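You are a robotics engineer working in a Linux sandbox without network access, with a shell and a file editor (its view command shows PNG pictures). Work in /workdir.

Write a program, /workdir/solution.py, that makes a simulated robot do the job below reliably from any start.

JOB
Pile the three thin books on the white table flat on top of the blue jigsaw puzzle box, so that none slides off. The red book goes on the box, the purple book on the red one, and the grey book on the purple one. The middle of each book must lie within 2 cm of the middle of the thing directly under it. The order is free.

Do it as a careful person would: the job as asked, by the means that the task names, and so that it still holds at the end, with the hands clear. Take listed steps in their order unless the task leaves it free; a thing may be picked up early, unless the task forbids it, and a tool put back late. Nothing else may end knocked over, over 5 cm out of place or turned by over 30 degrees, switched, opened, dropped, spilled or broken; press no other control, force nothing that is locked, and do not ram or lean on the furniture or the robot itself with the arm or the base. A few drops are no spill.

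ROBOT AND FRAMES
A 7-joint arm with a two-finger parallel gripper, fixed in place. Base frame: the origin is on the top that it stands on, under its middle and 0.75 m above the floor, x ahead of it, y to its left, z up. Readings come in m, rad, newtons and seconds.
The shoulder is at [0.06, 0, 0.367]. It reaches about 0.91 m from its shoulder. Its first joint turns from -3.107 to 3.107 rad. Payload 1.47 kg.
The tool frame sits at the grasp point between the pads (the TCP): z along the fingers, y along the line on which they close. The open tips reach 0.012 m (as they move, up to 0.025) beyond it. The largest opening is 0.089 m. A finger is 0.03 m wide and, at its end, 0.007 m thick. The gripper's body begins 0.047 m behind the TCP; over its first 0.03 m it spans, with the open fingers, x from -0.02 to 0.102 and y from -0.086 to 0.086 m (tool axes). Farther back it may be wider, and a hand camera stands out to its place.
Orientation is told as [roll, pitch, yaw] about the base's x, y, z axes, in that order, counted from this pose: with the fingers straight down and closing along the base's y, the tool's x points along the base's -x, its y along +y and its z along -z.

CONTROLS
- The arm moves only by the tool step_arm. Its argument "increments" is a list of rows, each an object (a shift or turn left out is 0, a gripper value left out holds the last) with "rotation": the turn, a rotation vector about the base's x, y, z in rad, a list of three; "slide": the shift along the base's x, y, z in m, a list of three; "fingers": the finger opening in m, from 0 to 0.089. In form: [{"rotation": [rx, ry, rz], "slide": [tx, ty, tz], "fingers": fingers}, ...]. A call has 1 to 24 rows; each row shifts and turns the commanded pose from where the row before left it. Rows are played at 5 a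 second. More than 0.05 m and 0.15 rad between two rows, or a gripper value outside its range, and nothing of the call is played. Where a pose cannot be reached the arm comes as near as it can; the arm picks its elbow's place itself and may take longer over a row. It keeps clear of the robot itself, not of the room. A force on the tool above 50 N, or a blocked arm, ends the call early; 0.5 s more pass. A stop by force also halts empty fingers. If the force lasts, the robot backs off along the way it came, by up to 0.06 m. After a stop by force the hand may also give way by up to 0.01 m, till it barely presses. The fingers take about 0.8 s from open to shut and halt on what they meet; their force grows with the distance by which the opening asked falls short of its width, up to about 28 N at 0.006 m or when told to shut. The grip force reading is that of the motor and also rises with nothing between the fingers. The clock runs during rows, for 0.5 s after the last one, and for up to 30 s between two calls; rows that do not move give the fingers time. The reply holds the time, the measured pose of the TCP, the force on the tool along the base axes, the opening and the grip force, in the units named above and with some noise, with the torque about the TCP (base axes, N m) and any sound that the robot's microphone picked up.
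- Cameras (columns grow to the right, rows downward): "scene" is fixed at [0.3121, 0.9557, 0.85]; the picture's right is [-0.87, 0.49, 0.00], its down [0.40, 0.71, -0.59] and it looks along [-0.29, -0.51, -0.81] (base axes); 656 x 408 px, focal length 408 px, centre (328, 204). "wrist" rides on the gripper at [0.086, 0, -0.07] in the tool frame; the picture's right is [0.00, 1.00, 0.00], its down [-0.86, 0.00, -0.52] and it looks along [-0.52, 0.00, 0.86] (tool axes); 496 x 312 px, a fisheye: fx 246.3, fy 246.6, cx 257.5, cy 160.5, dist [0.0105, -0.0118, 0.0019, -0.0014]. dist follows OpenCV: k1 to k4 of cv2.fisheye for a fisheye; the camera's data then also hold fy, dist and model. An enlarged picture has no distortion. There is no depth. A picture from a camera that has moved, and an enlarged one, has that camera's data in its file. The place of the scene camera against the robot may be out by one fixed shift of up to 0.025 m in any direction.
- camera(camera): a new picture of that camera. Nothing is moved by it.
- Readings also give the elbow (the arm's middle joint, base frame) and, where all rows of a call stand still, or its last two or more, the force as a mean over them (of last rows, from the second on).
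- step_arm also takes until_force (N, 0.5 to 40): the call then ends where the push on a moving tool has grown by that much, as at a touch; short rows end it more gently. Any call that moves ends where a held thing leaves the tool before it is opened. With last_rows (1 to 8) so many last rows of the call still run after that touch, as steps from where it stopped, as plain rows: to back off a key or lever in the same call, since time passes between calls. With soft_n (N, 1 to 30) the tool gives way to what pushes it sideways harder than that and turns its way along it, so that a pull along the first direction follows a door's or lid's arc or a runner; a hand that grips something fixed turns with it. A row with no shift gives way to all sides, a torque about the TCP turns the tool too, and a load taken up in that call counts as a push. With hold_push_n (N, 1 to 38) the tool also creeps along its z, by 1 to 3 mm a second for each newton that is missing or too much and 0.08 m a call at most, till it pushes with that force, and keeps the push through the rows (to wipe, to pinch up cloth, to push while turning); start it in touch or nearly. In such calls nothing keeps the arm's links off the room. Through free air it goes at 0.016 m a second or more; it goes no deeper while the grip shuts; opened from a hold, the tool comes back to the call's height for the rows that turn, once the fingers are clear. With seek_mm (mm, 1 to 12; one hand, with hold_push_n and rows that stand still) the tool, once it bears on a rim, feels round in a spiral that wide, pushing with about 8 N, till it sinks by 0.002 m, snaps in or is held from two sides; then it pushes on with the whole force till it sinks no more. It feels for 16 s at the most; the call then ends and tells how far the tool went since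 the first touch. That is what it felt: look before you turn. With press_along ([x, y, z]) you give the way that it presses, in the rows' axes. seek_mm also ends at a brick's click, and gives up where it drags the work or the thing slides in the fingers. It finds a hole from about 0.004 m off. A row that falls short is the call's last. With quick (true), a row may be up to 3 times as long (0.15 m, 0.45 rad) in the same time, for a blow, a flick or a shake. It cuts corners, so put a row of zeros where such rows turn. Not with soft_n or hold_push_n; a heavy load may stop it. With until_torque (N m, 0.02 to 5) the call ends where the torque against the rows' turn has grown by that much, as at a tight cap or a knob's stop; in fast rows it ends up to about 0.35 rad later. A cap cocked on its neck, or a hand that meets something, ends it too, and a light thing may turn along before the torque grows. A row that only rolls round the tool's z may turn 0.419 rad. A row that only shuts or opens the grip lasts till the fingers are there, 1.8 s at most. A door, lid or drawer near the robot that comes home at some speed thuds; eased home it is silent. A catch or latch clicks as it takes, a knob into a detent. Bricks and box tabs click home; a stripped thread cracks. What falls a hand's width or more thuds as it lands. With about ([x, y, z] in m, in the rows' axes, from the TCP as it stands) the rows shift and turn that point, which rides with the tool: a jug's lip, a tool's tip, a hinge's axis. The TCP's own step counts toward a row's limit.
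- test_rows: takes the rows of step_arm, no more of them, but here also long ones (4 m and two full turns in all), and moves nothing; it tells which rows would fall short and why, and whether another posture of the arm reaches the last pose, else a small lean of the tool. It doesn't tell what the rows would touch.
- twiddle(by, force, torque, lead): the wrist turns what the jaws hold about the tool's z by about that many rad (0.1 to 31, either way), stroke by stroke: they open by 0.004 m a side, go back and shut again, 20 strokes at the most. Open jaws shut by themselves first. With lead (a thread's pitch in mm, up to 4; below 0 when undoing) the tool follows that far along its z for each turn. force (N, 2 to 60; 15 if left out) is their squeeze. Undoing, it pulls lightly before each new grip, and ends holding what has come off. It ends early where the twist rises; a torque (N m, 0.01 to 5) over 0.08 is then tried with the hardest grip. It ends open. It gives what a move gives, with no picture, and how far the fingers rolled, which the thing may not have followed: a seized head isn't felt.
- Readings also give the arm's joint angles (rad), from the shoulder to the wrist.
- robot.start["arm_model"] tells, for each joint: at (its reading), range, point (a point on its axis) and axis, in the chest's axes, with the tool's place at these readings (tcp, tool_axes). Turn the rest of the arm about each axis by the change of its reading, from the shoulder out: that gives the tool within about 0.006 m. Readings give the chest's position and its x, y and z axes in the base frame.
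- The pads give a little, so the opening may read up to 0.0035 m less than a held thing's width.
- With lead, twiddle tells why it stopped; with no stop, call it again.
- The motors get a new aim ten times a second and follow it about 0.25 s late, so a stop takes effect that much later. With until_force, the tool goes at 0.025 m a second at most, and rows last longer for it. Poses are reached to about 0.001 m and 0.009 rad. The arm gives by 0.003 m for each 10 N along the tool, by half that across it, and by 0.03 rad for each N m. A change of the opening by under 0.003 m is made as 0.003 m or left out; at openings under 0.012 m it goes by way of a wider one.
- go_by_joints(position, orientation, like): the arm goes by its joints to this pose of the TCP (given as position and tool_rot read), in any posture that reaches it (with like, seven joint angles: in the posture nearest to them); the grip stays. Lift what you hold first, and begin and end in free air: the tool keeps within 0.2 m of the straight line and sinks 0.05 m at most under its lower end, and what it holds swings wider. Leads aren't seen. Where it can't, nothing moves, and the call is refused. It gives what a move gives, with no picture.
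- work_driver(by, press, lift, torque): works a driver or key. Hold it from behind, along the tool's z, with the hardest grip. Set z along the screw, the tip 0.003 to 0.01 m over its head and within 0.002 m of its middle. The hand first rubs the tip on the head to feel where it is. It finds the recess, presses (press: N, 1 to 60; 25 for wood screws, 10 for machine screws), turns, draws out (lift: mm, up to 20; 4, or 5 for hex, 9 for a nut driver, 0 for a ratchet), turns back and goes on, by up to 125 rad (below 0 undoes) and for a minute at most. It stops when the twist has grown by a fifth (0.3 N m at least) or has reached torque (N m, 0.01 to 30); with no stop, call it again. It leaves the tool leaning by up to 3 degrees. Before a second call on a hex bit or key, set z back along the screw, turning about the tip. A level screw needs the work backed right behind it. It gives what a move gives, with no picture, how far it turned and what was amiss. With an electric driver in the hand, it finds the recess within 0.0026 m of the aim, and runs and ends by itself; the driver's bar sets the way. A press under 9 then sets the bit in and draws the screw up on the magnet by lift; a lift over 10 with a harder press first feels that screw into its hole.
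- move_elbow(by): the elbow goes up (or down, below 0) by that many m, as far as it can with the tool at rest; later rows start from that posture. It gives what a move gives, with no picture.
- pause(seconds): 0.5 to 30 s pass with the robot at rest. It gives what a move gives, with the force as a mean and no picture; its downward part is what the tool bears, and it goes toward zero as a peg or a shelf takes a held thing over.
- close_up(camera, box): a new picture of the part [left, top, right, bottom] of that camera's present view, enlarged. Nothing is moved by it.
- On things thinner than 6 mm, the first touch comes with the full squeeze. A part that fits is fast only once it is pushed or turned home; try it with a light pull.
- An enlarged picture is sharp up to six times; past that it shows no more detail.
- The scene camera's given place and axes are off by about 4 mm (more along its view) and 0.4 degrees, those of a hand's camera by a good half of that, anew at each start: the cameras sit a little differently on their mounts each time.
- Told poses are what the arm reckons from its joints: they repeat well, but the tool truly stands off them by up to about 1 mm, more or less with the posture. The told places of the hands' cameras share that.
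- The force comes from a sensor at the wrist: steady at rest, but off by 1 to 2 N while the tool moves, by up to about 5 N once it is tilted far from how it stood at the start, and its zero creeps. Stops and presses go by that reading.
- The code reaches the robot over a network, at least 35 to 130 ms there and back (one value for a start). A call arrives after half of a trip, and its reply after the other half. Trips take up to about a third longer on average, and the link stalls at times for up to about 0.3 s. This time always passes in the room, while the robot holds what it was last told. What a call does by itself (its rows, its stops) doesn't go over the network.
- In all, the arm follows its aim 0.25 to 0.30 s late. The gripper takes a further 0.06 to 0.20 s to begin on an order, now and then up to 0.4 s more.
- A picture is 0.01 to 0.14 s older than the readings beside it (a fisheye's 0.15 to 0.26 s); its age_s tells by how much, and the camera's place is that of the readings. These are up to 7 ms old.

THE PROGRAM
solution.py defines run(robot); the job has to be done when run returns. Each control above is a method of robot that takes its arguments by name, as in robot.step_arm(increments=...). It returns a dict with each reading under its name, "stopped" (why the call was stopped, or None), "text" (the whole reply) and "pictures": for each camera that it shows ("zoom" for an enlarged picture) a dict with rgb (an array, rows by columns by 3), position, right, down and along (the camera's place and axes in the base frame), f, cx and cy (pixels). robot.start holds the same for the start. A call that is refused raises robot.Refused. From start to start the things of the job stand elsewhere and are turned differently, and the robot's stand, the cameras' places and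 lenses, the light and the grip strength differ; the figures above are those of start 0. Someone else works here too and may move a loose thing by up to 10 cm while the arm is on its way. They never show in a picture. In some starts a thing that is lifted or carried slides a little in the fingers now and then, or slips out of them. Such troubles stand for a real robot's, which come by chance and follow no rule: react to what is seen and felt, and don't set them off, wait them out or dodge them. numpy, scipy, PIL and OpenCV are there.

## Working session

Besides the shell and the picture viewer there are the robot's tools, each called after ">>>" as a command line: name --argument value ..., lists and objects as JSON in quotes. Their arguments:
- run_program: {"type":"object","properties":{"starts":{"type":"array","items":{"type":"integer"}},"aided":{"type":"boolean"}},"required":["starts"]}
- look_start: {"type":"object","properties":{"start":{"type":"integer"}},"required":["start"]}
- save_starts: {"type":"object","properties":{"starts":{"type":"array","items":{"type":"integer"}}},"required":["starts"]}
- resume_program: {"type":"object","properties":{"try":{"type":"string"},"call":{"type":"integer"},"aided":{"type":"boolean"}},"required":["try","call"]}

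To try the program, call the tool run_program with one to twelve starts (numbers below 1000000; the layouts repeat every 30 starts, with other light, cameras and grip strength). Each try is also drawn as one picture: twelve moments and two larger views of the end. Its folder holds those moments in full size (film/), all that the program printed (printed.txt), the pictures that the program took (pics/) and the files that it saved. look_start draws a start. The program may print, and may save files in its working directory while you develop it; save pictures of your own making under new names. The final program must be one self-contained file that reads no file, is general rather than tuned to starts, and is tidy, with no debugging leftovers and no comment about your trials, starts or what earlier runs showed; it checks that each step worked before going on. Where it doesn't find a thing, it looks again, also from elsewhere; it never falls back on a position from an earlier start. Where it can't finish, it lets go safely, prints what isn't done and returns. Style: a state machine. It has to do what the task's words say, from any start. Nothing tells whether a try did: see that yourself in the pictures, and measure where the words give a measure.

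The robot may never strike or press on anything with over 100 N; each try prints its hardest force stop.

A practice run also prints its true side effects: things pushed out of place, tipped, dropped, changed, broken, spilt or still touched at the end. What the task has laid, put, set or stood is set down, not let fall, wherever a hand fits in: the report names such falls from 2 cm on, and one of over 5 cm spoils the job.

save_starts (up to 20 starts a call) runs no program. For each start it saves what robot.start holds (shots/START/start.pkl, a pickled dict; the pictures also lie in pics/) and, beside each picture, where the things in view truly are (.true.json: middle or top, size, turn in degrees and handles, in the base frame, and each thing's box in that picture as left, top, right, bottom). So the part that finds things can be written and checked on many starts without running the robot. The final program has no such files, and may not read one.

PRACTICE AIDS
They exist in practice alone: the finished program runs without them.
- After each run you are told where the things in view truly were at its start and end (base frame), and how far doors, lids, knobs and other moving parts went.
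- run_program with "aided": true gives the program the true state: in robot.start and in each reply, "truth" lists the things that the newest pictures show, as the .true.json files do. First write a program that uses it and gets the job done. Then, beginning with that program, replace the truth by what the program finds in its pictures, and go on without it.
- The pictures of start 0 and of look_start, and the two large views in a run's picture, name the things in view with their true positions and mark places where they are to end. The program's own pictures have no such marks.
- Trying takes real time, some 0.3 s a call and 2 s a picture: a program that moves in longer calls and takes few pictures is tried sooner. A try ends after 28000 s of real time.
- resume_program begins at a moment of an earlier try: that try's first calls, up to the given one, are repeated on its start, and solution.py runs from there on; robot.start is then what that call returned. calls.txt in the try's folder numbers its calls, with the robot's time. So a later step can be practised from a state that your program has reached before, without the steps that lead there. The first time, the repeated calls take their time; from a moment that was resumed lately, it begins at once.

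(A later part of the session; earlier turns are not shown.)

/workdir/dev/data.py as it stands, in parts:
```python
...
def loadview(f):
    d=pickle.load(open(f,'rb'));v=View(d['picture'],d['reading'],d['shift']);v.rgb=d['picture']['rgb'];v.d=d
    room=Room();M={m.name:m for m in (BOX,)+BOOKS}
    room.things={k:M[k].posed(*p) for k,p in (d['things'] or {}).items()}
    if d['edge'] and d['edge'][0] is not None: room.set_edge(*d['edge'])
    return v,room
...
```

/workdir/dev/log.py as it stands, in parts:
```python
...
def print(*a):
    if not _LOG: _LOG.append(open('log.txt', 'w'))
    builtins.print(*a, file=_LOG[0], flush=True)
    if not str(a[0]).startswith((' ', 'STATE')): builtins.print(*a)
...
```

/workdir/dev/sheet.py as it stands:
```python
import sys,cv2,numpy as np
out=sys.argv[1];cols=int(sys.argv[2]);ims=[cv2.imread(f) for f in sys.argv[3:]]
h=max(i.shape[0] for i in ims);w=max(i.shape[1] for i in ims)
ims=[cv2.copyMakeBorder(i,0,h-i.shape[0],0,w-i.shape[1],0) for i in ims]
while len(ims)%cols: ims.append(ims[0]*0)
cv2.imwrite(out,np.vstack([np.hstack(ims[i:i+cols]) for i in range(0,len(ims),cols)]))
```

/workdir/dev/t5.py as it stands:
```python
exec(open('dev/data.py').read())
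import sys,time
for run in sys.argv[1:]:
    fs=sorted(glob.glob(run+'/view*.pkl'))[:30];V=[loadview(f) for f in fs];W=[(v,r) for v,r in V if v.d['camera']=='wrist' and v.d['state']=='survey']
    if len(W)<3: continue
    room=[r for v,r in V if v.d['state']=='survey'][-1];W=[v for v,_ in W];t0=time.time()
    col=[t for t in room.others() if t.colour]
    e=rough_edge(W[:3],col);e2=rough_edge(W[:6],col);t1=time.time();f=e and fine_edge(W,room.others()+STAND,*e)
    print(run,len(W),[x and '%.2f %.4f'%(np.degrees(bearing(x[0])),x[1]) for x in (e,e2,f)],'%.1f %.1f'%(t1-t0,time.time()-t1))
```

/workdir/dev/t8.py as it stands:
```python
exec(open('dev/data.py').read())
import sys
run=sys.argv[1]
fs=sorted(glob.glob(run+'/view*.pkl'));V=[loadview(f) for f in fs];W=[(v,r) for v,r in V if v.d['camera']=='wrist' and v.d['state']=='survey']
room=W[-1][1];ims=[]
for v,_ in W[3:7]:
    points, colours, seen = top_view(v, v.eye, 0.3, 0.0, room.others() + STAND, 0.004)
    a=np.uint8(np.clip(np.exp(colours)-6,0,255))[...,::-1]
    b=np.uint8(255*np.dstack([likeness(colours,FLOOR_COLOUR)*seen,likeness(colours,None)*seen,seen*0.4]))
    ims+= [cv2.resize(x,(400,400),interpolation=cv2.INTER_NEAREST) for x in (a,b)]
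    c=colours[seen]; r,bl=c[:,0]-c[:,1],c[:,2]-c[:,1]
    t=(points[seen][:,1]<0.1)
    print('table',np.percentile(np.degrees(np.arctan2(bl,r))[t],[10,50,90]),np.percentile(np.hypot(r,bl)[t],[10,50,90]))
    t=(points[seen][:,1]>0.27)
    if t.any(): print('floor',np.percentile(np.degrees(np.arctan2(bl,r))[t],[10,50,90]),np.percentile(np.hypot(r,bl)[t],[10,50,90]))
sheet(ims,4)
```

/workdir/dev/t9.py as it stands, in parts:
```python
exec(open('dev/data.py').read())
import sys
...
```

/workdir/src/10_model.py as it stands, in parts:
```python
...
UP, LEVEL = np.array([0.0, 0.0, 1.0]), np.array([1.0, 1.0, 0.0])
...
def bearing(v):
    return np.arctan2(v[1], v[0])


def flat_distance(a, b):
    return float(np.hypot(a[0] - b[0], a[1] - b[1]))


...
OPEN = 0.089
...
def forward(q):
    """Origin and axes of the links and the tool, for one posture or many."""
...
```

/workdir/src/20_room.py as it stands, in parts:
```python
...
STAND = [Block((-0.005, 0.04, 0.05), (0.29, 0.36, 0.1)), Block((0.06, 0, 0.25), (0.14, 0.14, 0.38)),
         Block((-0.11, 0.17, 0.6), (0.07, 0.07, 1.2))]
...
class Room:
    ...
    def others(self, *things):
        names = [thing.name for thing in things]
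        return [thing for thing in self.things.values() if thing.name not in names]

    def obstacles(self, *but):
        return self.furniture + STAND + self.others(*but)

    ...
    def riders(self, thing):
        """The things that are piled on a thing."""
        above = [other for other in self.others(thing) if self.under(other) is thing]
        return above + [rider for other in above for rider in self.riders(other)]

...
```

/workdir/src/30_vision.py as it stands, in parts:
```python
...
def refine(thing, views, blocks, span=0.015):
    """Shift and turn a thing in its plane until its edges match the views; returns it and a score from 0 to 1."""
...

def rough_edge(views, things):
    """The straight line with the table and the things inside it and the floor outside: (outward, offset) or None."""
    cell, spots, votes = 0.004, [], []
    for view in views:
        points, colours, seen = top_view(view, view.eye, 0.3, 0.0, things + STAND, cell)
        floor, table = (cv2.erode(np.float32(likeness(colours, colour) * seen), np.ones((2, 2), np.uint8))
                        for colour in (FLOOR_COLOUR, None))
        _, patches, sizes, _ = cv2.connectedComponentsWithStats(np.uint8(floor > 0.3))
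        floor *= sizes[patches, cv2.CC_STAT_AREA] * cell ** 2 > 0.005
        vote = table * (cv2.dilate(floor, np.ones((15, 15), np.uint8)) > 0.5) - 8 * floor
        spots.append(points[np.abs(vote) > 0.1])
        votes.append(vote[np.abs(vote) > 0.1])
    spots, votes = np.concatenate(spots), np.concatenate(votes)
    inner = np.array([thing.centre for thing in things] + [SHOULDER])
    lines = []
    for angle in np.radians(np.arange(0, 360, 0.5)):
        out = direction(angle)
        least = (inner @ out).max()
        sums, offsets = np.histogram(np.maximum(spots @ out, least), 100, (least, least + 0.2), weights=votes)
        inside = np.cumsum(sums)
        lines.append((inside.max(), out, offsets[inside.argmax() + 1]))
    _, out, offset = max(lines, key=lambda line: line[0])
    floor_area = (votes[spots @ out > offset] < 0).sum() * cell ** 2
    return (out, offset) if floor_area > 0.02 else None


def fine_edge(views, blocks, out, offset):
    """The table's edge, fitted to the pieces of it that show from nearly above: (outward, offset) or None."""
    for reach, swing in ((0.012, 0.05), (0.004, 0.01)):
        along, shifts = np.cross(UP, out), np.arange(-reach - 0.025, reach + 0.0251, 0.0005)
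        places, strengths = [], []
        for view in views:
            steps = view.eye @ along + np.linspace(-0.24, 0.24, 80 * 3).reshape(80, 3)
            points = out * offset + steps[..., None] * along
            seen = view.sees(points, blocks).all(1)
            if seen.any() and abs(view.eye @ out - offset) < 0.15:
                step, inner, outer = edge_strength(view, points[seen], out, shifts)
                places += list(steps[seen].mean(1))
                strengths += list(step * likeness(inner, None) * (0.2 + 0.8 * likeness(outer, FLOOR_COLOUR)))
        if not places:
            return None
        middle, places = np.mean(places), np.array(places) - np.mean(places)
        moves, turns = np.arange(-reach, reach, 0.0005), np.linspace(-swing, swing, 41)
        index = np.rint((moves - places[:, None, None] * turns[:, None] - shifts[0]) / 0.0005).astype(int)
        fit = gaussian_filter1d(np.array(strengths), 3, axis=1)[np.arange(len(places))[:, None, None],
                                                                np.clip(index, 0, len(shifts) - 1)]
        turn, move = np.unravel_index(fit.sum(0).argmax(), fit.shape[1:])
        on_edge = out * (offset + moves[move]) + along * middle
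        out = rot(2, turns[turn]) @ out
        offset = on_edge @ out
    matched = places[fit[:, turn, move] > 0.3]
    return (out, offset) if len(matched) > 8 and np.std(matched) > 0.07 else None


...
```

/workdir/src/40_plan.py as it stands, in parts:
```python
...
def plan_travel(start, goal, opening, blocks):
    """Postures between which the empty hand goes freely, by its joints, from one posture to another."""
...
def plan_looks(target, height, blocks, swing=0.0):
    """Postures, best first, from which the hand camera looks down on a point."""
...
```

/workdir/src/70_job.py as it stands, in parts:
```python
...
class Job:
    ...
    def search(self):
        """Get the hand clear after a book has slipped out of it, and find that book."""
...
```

```bash
cd /workdir && cat > dev/f1.py <<'EOF'
# press force against the sensor's offset
import re,sys,glob
import numpy as np
rows=[]
for f in sorted(glob.glob('runs/01[34]_*/log.txt')):
    L=[l for l in open(f) if re.match(r'\s+[\d.]+ (step_arm|pause|go_by)',l)]
    F=lambda l:[float(x) for x in re.search(r'F\[(.*?)\]',l).group(1).split(',')]
    for i,l in enumerate(L):
        if 'hold_push_n' in l and "'until_force': 4" in L[i-1]:
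            j=i
            while 'hold_push_n' in L[j]: j+=1
            rows.append((F(L[i-2])[2],F(l)[2],F(L[j])[2],f))
r=np.array([x[:3] for x in rows]);print(len(r))
for lo,hi in((-9,-3),(-3,-1.5),(-1.5,-.5),(-.5,.5),(.5,1.5),(1.5,9)):
    m=(r[:,0]>=lo)&(r[:,0]<hi)
    if m.any(): print(lo,hi,m.sum(),r[m].mean(0).round(1),r[m].std(0).round(1))
EOF
python3 dev/f1.py; grep -E 'END (insp|cent|revi)|^[a-z]' runs/014_start21/log.txt | tail -8 | cut -c1-220; export OMP_NUM_THREADS=1; python3 dev/t5.py runs/014_*
```

```text
131
-1.5 -0.5 8 [-0.9 12.3 -1. ] [0.1 1.6 0.2]
-0.5 0.5 112 [ 0.  12.9 -0. ] [0.2 1.3 0.3]
0.5 1.5 11 [ 0.6 13.   0.2] [0.1 1.5 0.2]
  END centre cpu 0.7 red[0.173 0.347 0.072] 50 err[5 1 1] pur[0.174 0.352 0.094] 40 err[2 3 0] jig[0.167 0.35  0.03 ] 50 err[5 0 0] gre[0.176 0.353 0.117] 38 err[5 0 0]
  END inspect cpu 0.5 red[0.173 0.347 0.072] 50 err[5 1 1] pur[0.174 0.352 0.094] 40 err[2 3 0] jig[0.158 0.35  0.03 ] 50 err[-4  0  0] gre[0.167 0.351 0.117] 39 err[-4 -2  0]
  END centre cpu 0.0 red[0.173 0.347 0.072] 50 err[5 1 1] pur[0.174 0.352 0.094] 40 err[2 3 0] jig[0.158 0.35  0.03 ] 50 err[-4  0  0] gre[0.167 0.351 0.117] 39 err[-4 -2  0]
centre: the fingertips can't slide the red book
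  END review cpu 0.5 red[0.173 0.347 0.072] 50 err[5 1 1] pur[0.174 0.352 0.094] 40 err[2 3 0] jig[0.158 0.35  0.03 ] 50 err[-4  0  0] gre[0.167 0.348 0.117] 38 err[-4 -5  0]
  END centre cpu 0.0 red[0.173 0.347 0.072] 50 err[5 1 1] pur[0.174 0.352 0.094] 40 err[2 3 0] jig[0.158 0.35  0.03 ] 50 err[-4  0  0] gre[0.167 0.348 0.117] 38 err[-4 -5  0]
centre: the fingertips can't slide the red book
  END review cpu 0.5 red[0.173 0.347 0.072] 50 err[5 1 1] pur[0.174 0.352 0.094] 40 err[2 3 0] jig[0.164 0.353 0.03 ] 50 err[2 3 0] gre[0.175 0.353 0.117] 39 err[4 0 0]
runs/014_start12 4 ['-45.00 0.2606', '-45.00 0.2606', '-45.06 0.2582'] 0.4 0.0
runs/014_start14 4 ['-44.50 0.2673', '-45.00 0.2631', '-44.82 0.2613'] 0.4 0.0
runs/014_start15 4 ['-45.00 0.2120', '-45.50 0.2094', '-44.94 0.2100'] 0.4 0.0
runs/014_start16 4 ['-46.00 0.2527', '-45.50 0.2585', '-45.05 0.2600'] 0.4 0.0
runs/014_start17 4 ['90.50 0.2087', '90.00 0.2140', '89.90 0.2122'] 0.4 0.0
runs/014_start18 9 ['90.00 0.2090', '90.00 0.2070', '89.83 0.2097'] 0.5 0.0
runs/014_start19 13 ['-53.00 0.1780', '-53.00 0.1780', None] 0.4 0.1
runs/014_start20 4 ['-44.50 0.2669', '-45.00 0.2630', '-44.84 0.2621'] 0.4 0.0
runs/014_start21 4 ['-44.00 0.2197', '-45.00 0.2156', '-44.77 0.2158'] 0.4 0.0
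runs/014_start22 4 ['-44.50 0.2604', '-45.00 0.2587', '-44.96 0.2577'] 0.4 0.0
runs/014_start24 4 ['-45.00 0.2610', '-45.00 0.2630', '-45.03 0.2603'] 0.4 0.0
runs/014_start4 6 ['91.00 0.1993', '90.50 0.2041', '90.26 0.2079'] 0.5 0.0
```

```bash
cd /workdir && tail -12 runs/014_start17/calls.txt | cut -c1-420; export OMP_NUM_THREADS=1; sed -i 's/W\[3:7\]/W[:4]/' dev/t8.py; python3 dev/t8.py runs/014_start19
```

```text
216 342.0 s go_by_joints
217 343.3 s go_by_joints
218 344.5 s pause
219 344.6 s camera
220 348.2 s go_by_joints
221 348.3 s camera
222 351.5 s go_by_joints
223 352.6 s pause
224 352.8 s camera
225 354.2 s go_by_joints
226 355.3 s pause
227 355.4 s camera
table [-58.669 -51.879 -45.485] [0.11  0.416 0.551]
floor [-163.495  -48.917  163.631] [0.008 0.021 0.081]
table [-164.083  -57.556  155.969] [0.015 0.036 0.117]
floor [-159.884  -75.481  157.327] [0.01  0.026 0.086]
table [-128.042  -53.961  -47.041] [0.034 0.541 0.632]
floor [-154.526  -50.981  156.856] [0.01  0.027 0.089]Traceback (most recent call last):
  File "/workdir/dev/t8.py", line 13, in <module>
    print('table',np.percentile(np.degrees(np.arctan2(bl,r))[t],[10,50,90]),np.percentile(np.hypot(r,bl)[t],[10,50,90]))
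                  ~~~~~~~~~~~~~^^^^^^^^^^^^^^^^^^^^^^^^^^^^^^^^^^^^^^^^^^^^
    return _quantile_unchecked(
        a, q, axis, out, overwrite_input, method, keepdims, weights)
    return _ureduce(a,
                    func=_quantile_ureduce_func,
    ...<5 lines>...
                    overwrite_input=overwrite_input,
                    method=method)
    r = func(a, **kwargs)
    result = _quantile(arr,
                       quantiles=q,
    ...<2 lines>...
                       out=out,
                       weights=wgt)
    slices_having_nans = np.isnan(arr[-1, ...])
                                  ~~~^^^^^^^^^
IndexError: index -1 is out of bounds for axis 0 with size 0
```

View /workdir/dev/a.png

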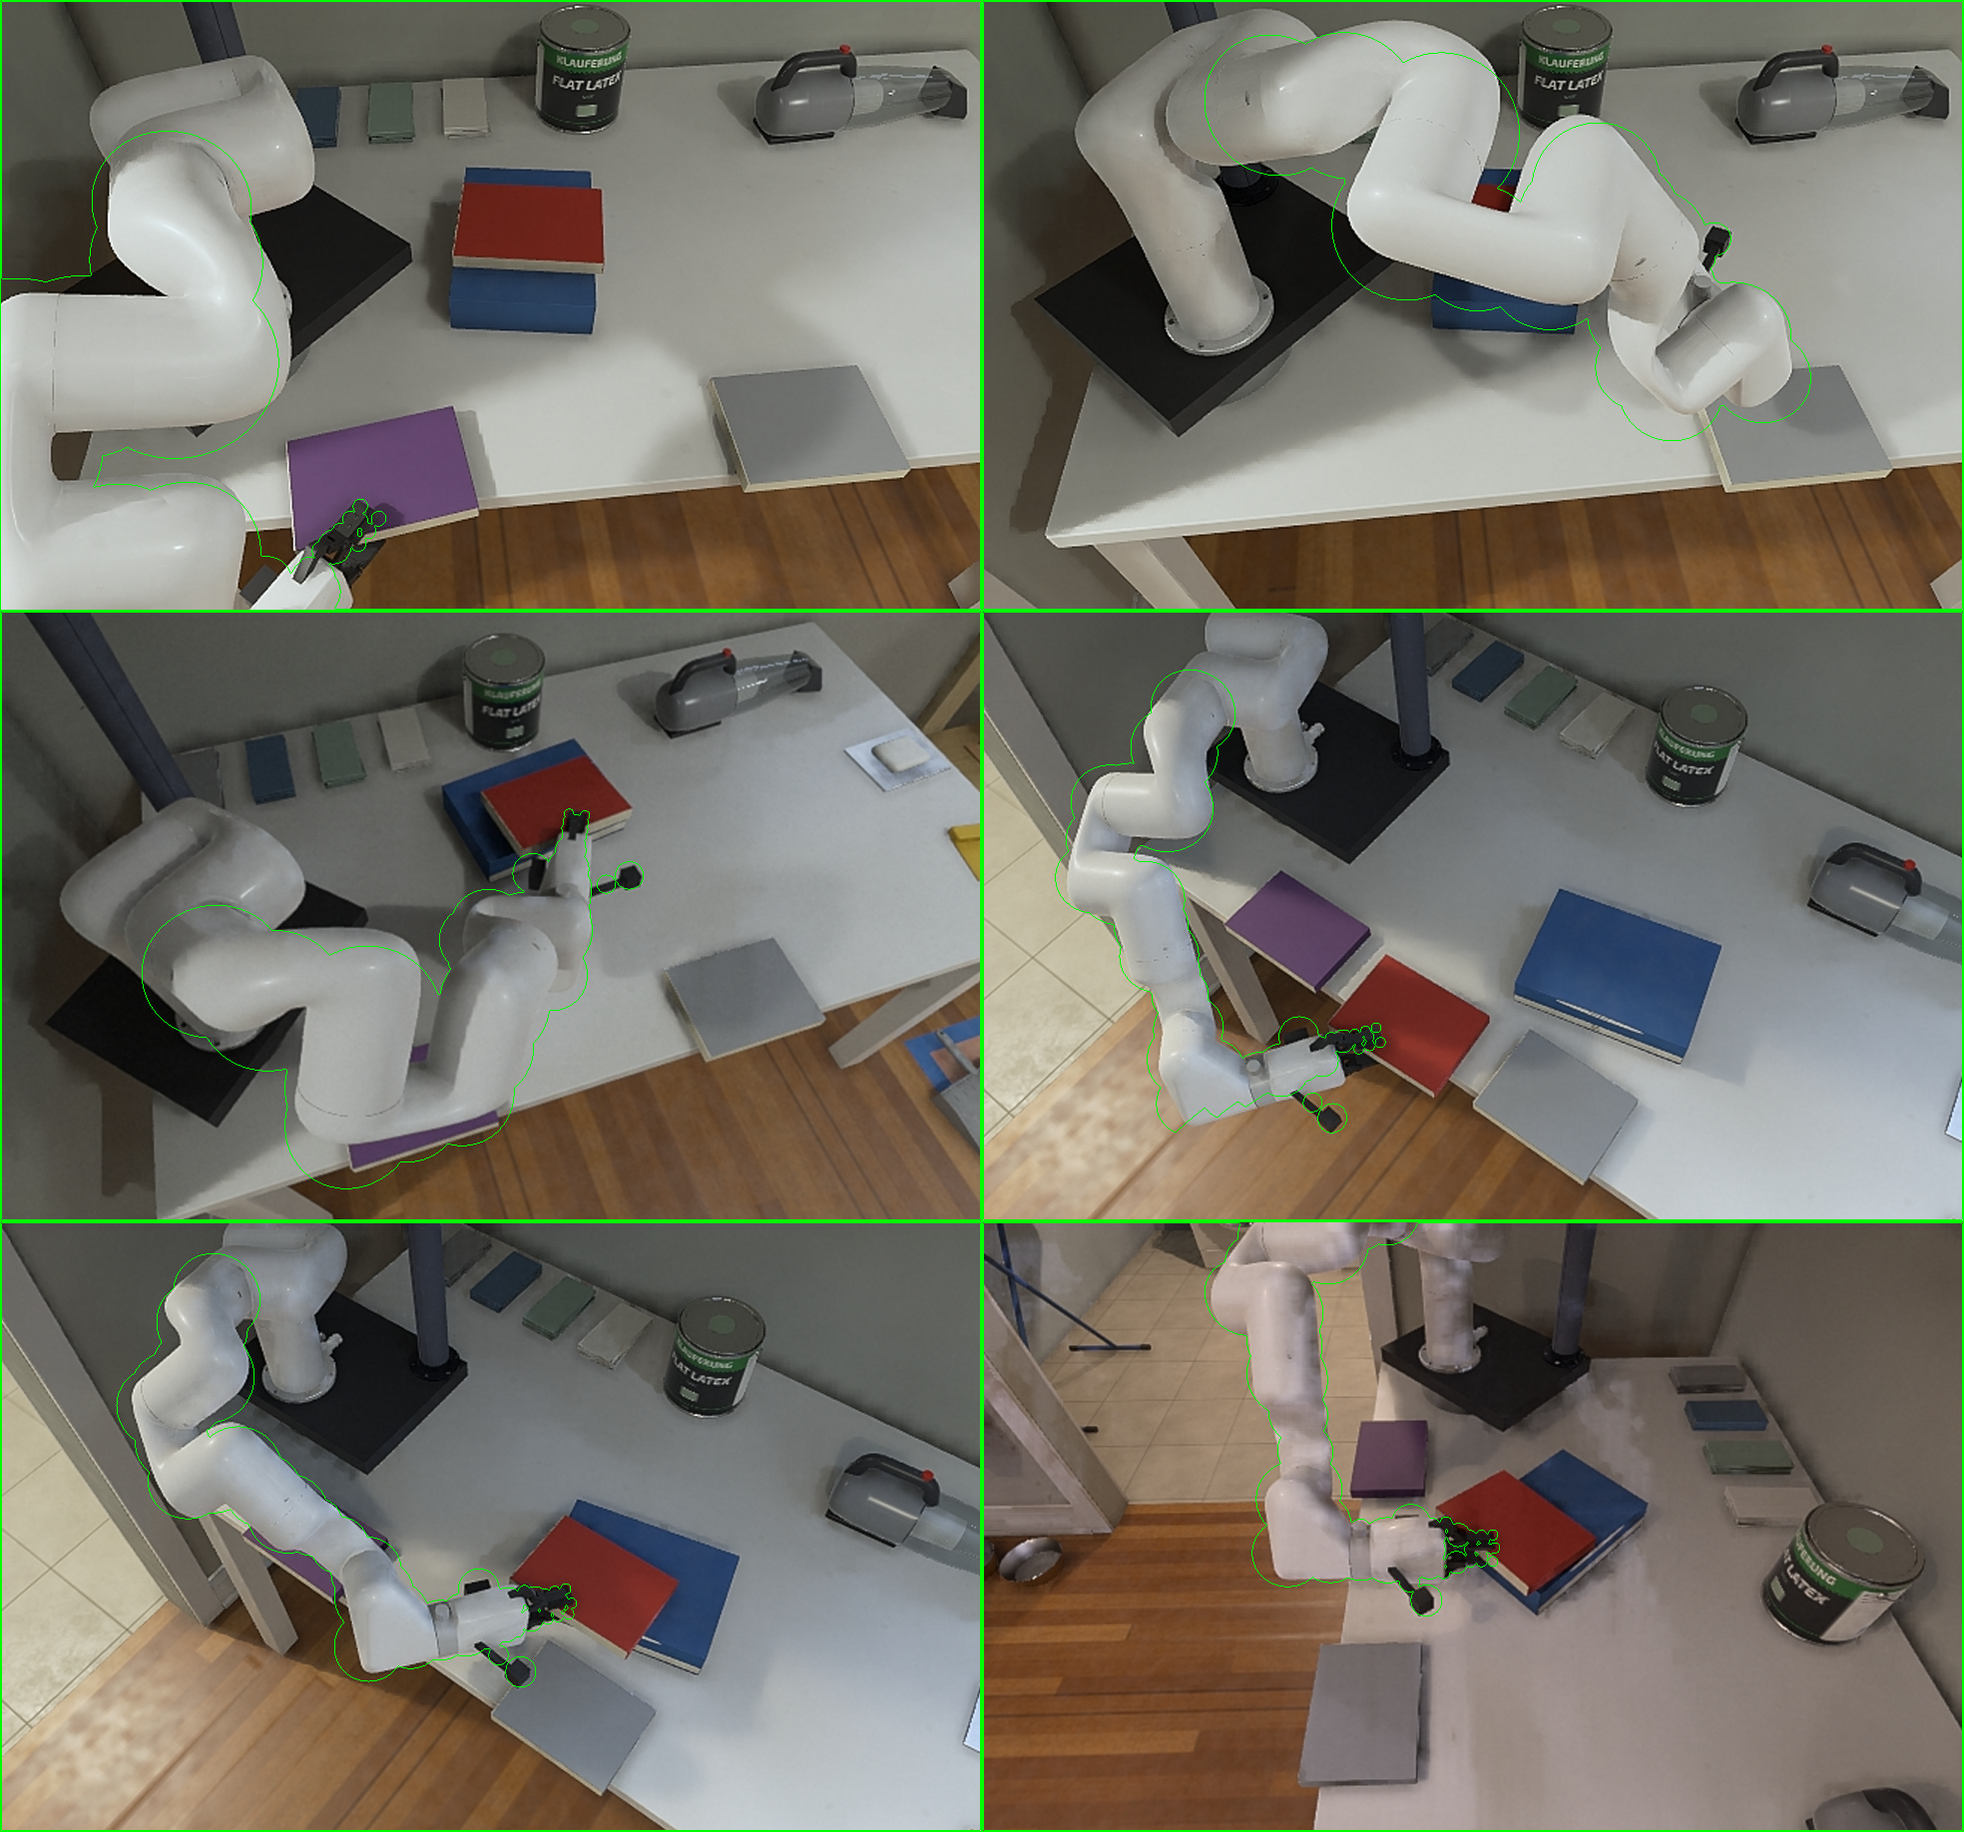

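```bash
cd /workdir && export OMP_NUM_THREADS=1; sed -i '/print(/d; /t=(points/d; /c=colours/d' dev/t8.py; sed -i 's/(400,400)/(300,300)/' dev/t8.py; python3 dev/t8.py runs/014_start19; grep -E 'END surv|EDGE|refine' runs/014_start19/log.txt | head -12 | cut -c1-200
```

```text
        refine red span 0.025 -> [0.466 0.159 0.012] 44.9 score 0.94 moved 4
        refine red span 0.025 -> [0.467 0.166 0.012] 45.0 score 0.94 moved 6
        refine pur span 0.025 -> [ 0.287 -0.017  0.012] 43.5 score 0.13 moved 14
        refine pur span 0.025 -> [ 0.288 -0.001  0.012] 44.7 score 0.84 moved 6
        refine pur span 0.025 -> [ 0.334 -0.001  0.012] -44.9 score 0.60 moved 8
        refine pur span 0.025 -> [ 0.288 -0.046  0.012] -45.3 score 0.65 moved 6
        refine pur span 0.025 -> [ 0.29  -0.002  0.012] 44.8 score 0.92 moved 2
        refine jig span 0.025 -> [0.404 0.553 0.03 ] -12.9 score 0.95 moved 3
        refine jig span 0.025 -> [0.356 0.524 0.03 ] 77.8 score 0.35 moved 1
        refine jig span 0.025 -> [0.375 0.601 0.03 ] 77.2 score 0.33 moved 1
        refine jig span 0.025 -> [0.435 0.506 0.03 ] 77.1 score 0.28 moved 21
        refine jig span 0.025 -> [0.452 0.582 0.03 ] 77.3 score 0.27 moved 18
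```

View /workdir/dev/a.png

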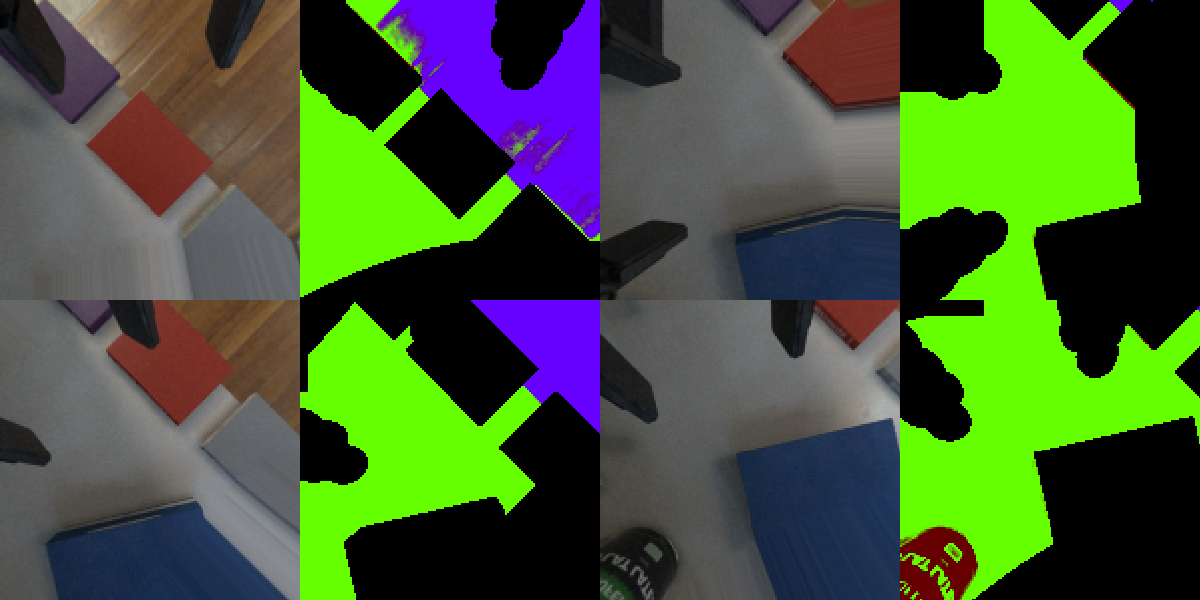

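```bash
cd /workdir && export OMP_NUM_THREADS=1; cat > dev/t10.py <<'EOF'
exec(open('dev/data.py').read())
import sys,re
src=open('src/30_vision.py').read()
body=src[src.index('def rough_edge'):src.index('def fine_edge')]
fs={}
for w in (8,20,50):
    ns=dict(globals());exec(body.replace('- 8 * floor','- %d * floor'%w),ns);fs[w]=ns['rough_edge']
for run in sys.argv[1:]:
    V=[loadview(f) for f in sorted(glob.glob(run+'/view*.pkl'))[:40]]
    first=[v for v,r in V if r.out is None and v.d['camera']=='wrist'][:12]
    room=next((r for v,r in V if r.out is not None),V[-1][1]);last=V[-1][1]
    row=run
    for w,f in fs.items():
        e=f(first,[t for t in room.others() if t.colour])
        ang=round(np.degrees(bearing(e[0]))/45)*45
        red=room.things['red book'].centre
        row+='  | %5.1f %4.0f'%(np.degrees(bearing(e[0]))-ang,1000*(e[1]-red@e[0]-.05))
    print(row,len(first))
EOF
python3 dev/t10.py runs/01[134]_*
```

```text
runs/011_start2  |  -0.0    3  |  -0.0    3  |   0.5   -0 3
runs/011_start3  |   0.5   -1  |   0.5   -1  |   0.5   -1 3
runs/011_start4  |   1.0   -4  |   7.5  -48  |   7.5  -48 12
runs/011_start5  |   1.0    0  |   7.0  -48  |   7.0  -48 3
runs/011_start6  |   0.5    2  |   0.5    2  |   0.5    2 3
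runs/011_start8  |   1.0    1  |   1.0    1  |   1.0    1 3
runs/013_start10  |  -1.0    1  |  -1.0    1  |  -0.0    0 3
runs/013_start12  |  -0.0    2  |  -0.0    2  |  -0.0    2 3
runs/013_start13  |  -0.5    2  |  -0.5    2  |  -0.5    2 3
runs/013_start2  |  -0.0    3  |   0.5   -0  |   0.5   -0 3
runs/013_start3  |   0.5    1  |   0.5   -1  |   0.5   -1 3
runs/013_start4  |   0.5   -4  |   7.5  -48  |   7.5  -48 12
runs/013_start8  |   1.0    1  |   1.0    1  |   1.5   -2 3
runs/013_start9  |   0.5   -2  |   0.5   -2  |   0.5   -4 3
runs/014_start12  |  -0.0    2  |  -0.0    2  |  -0.0    2 3
runs/014_start14  |   0.5    4  |   0.5    4  |   0.5    4 3
runs/014_start15  |  -0.0    2  |   0.5    0  |   0.5    0 3
runs/014_start16  |  -1.0   -1  |  -1.5   -2  |  -1.5   -2 3
runs/014_start17  |   0.5    2  |   0.5    2  |   7.5  -48 3
runs/014_start18  |   0.0   -1  |   0.0   -1  |   0.0   -1 8
runs/014_start19  |  -8.0  -21  |  -1.0   -4  |  -1.0   -4 8
runs/014_start20  |   0.5    2  |   1.0   -0  |   1.0   -0 3
runs/014_start21  |   1.0   -2  |  -0.0   -1  |   1.0   -6 3
runs/014_start22  |   0.5   -0  |   0.5   -0  |   0.5   -0 3
runs/014_start24  |  -0.0    0  |  -0.0    0  |  -0.0    0 3
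runs/014_start4  |   1.0   -4  |   1.0   -4  |   1.0   -6 5
```

```bash
cd /workdir && export OMP_NUM_THREADS=1; cat > dev/c1.py <<'EOF'
# is the hand camera's error constant in its own axes?
exec(open('dev/data.py').read())
import sys
for run in sys.argv[1:]:
    E=[]
    for f in sorted(glob.glob(run+'/view*.pkl'))[:70]:
        v,room=loadview(f);d=v.d
        if d['camera']!='wrist' or v.eye[2]<.27 or d['state'] in('slide','search'): continue
        for t in room.others():
            if t.name in d['truth'] and flat_distance(t.centre,v.eye)<.07 and not room.riders(t) and flat_distance(t.centre,d['truth'][t.name]['centre'])<.02:
                fit,s=refine(t,[v],room.others(t)+STAND,.025)
                if s>.8:
                    e=(fit.centre-d['truth'][t.name]['centre'])*LEVEL
                    right=v.axes[:,0]*LEVEL;right/=np.linalg.norm(right)
                    E.append([e@right,e@np.cross(UP,right),e[0],e[1]])
    E=1000*np.array(E)
    if len(E): print(run,len(E),'bias',E[:,:2].mean(0).round(1),'sd',E[:,:2].std(0).round(1),'max resid %.1f max err %.1f'%(np.linalg.norm(E[:,:2]-E[:,:2].mean(0),axis=1).max(),np.linalg.norm(E[:,:2],axis=1).max()))
EOF
python3 dev/c1.py runs/01[34]_*
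```

```text
runs/013_start10 15 bias [-0.7 -0.7] sd [0.8 0.6] max resid 2.0 max err 2.1
runs/013_start12 18 bias [ 0.1 -1.2] sd [0.5 1.3] max resid 2.2 max err 3.4
runs/013_start13 14 bias [0.6 3.1] sd [0.8 0.8] max resid 2.4 max err 4.9
runs/013_start2 14 bias [-1.2 -2. ] sd [0.7 0.8] max resid 2.1 max err 3.8
runs/013_start3 13 bias [-2.1  2.4] sd [0.6 0.7] max resid 1.7 max err 4.0
runs/013_start8 13 bias [-1.6  1.2] sd [1.  1.3] max resid 2.9 max err 4.6
runs/013_start9 12 bias [ 0.3 -1.5] sd [0.8 0.6] max resid 1.4 max err 2.8
runs/014_start12 12 bias [ 0.2 -1.4] sd [0.6 1. ] max resid 2.4 max err 3.7
runs/014_start14 6 bias [-1.8 -0.8] sd [0.8 0.5] max resid 1.3 max err 3.3
runs/014_start15 13 bias [-1.1 -0.2] sd [0.5 0.7] max resid 1.5 max err 2.4
runs/014_start16 12 bias [ 2.2 -0.7] sd [1.1 1.5] max resid 3.2 max err 3.8
runs/014_start17 14 bias [-2.5 -1. ] sd [0.8 1.6] max resid 2.8 max err 4.8
runs/014_start18 12 bias [-0.2 -2.8] sd [0.9 1.9] max resid 2.8 max err 5.4
runs/014_start19 15 bias [ 0.7 -3.9] sd [0.5 0.6] max resid 1.4 max err 5.3
runs/014_start20 11 bias [-0.5 -0.1] sd [0.7 0.8] max resid 2.0 max err 2.1
runs/014_start21 16 bias [ 2.4 -3.9] sd [1.  0.7] max resid 1.9 max err 5.8
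runs/014_start22 18 bias [-2.3 -3.9] sd [0.9 0.7] max resid 1.9 max err 6.2
runs/014_start24 12 bias [0.5 0.4] sd [0.9 0.7] max resid 2.1 max err 1.9
runs/014_start4 17 bias [-1.8  1.9] sd [0.7 1.1] max resid 2.5 max err 5.1
```

```bash
cd /workdir && export OMP_NUM_THREADS=1; cat > dev/t11.py <<'EOF'
exec(open('dev/data.py').read())
v,room=loadview('runs/014_start17/view049.pkl');q=np.array(v.d['reading']['joint angles'])
g=room.things['grey book'];p=np.array([.267,-.18,.128]);blocks=room.obstacles()
for post in plan_looks(p,.28,blocks,1.2)[:2]:
    r=plan_travel(q,post,OPEN,blocks);print(q,post)
    for a,b in zip([q]+r,r):
        for s in np.linspace(a,b,2+int(np.abs(b-a)[:6].max()))[1:]: print('  ',s,forward(s)['tool'][0])
EOF
python3 dev/t11.py; python3 - <<'EOF'
import re,glob,numpy as np
rows=[]
for f in glob.glob('/workdir/runs/01[34]_*/log.txt'):
    last=None
    for l in open(f):
        m=re.match(r'\s+([\d.]+) (\w+) .* q(\[.*?\])',l)
        if m:
            q=np.array(eval(m.group(3)));t=float(m.group(1))
            if m.group(2)=='go_by_joints' and last is not None: rows.append((abs(q-last[1])[6],abs(q-last[1])[:6].max(),t-last[0],float(re.search(r"'dq': ([\d.]+)",l).group(1)),'STOP' in l))
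            last=t,q
r=np.array(rows);print(len(r),r[:,4].sum());print(r[np.argsort(-r[:,0])[:15]].round(2));print(r[np.argsort(-r[:,3])[:8]].round(2))
EOF
python3 dev/sheet.py dev/a.png 2 runs/014_start17/film/$(ls runs/014_start17/film | sort | tail -1) runs/014_start17/pics/$(ls runs/014_start17/pics | grep scene.png | sort | tail -1); ls runs/014_start17/film
```

```text
[-0.134 -0.531 -0.127  2.573 -0.401  1.304  2.22 ] [-1.764 -0.613  0.503  2.557  0.576  1.417 -2.4  ]
   [-0.949  0.1    0.188  1.8    0.     0.7   -0.09 ] [ 0.51  -0.431  0.445]
   [-1.764 -0.613  0.503  2.557  0.576  1.417 -2.4  ] [ 0.231 -0.222  0.312]
[-0.134 -0.531 -0.127  2.573 -0.401  1.304  2.22 ] [-2.542 -1.438  0.787  2.673  1.031  2.066 -2.46 ]
   [-0.736 -0.216  0.102  2.187 -0.201  1.002  1.05 ] [ 0.404 -0.295  0.375]
   [-1.338  0.1    0.33   1.8    0.     0.7   -0.12 ] [ 0.389 -0.528  0.447]
   [-1.94  -0.669  0.559  2.236  0.515  1.383 -1.29 ] [ 0.233 -0.32   0.441]
   [-2.542 -1.438  0.787  2.673  1.031  2.066 -2.46 ] [ 0.215 -0.198  0.312]
1319 1.0
[[4.51 0.86 6.5  0.03 0.  ]
 [4.46 0.85 6.1  0.03 0.  ]
 [4.42 0.84 6.1  0.03 0.  ]
 [4.12 0.7  6.   0.06 0.  ]
 [3.95 0.93 5.6  0.07 0.  ]
 [3.94 0.82 5.6  0.02 0.  ]
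 [3.86 0.81 6.5  0.01 0.  ]
 [3.82 0.75 6.9  0.02 0.  ]
 [3.73 0.95 5.1  0.03 0.  ]
 [3.68 0.78 5.8  0.01 0.  ]
 [3.53 0.71 7.   0.02 0.  ]
 [3.28 0.93 5.   0.02 0.  ]
 [3.17 0.82 4.9  0.   0.  ]
 [3.16 0.87 5.   0.07 0.  ]
 [3.16 0.88 4.8  0.02 0.  ]]
[[0.35 0.74 1.8  0.44 0.  ]
 [0.15 0.58 1.8  0.42 0.  ]
 [0.19 0.6  1.8  0.4  0.  ]
 [1.92 0.64 3.7  0.39 1.  ]
 [0.58 0.74 1.7  0.35 0.  ]
 [0.84 0.87 1.8  0.3  0.  ]
 [0.35 0.75 1.8  0.28 0.  ]
 [0.41 0.79 1.8  0.26 0.  ]]
00_0s.png
01_17s.png
02_31s.png
03_61s.png
04_93s.png
05_128s.png
06_163s.png
07_213s.png
08_269s.png
09_300s.png
10_323s.png
11_356s.png
```

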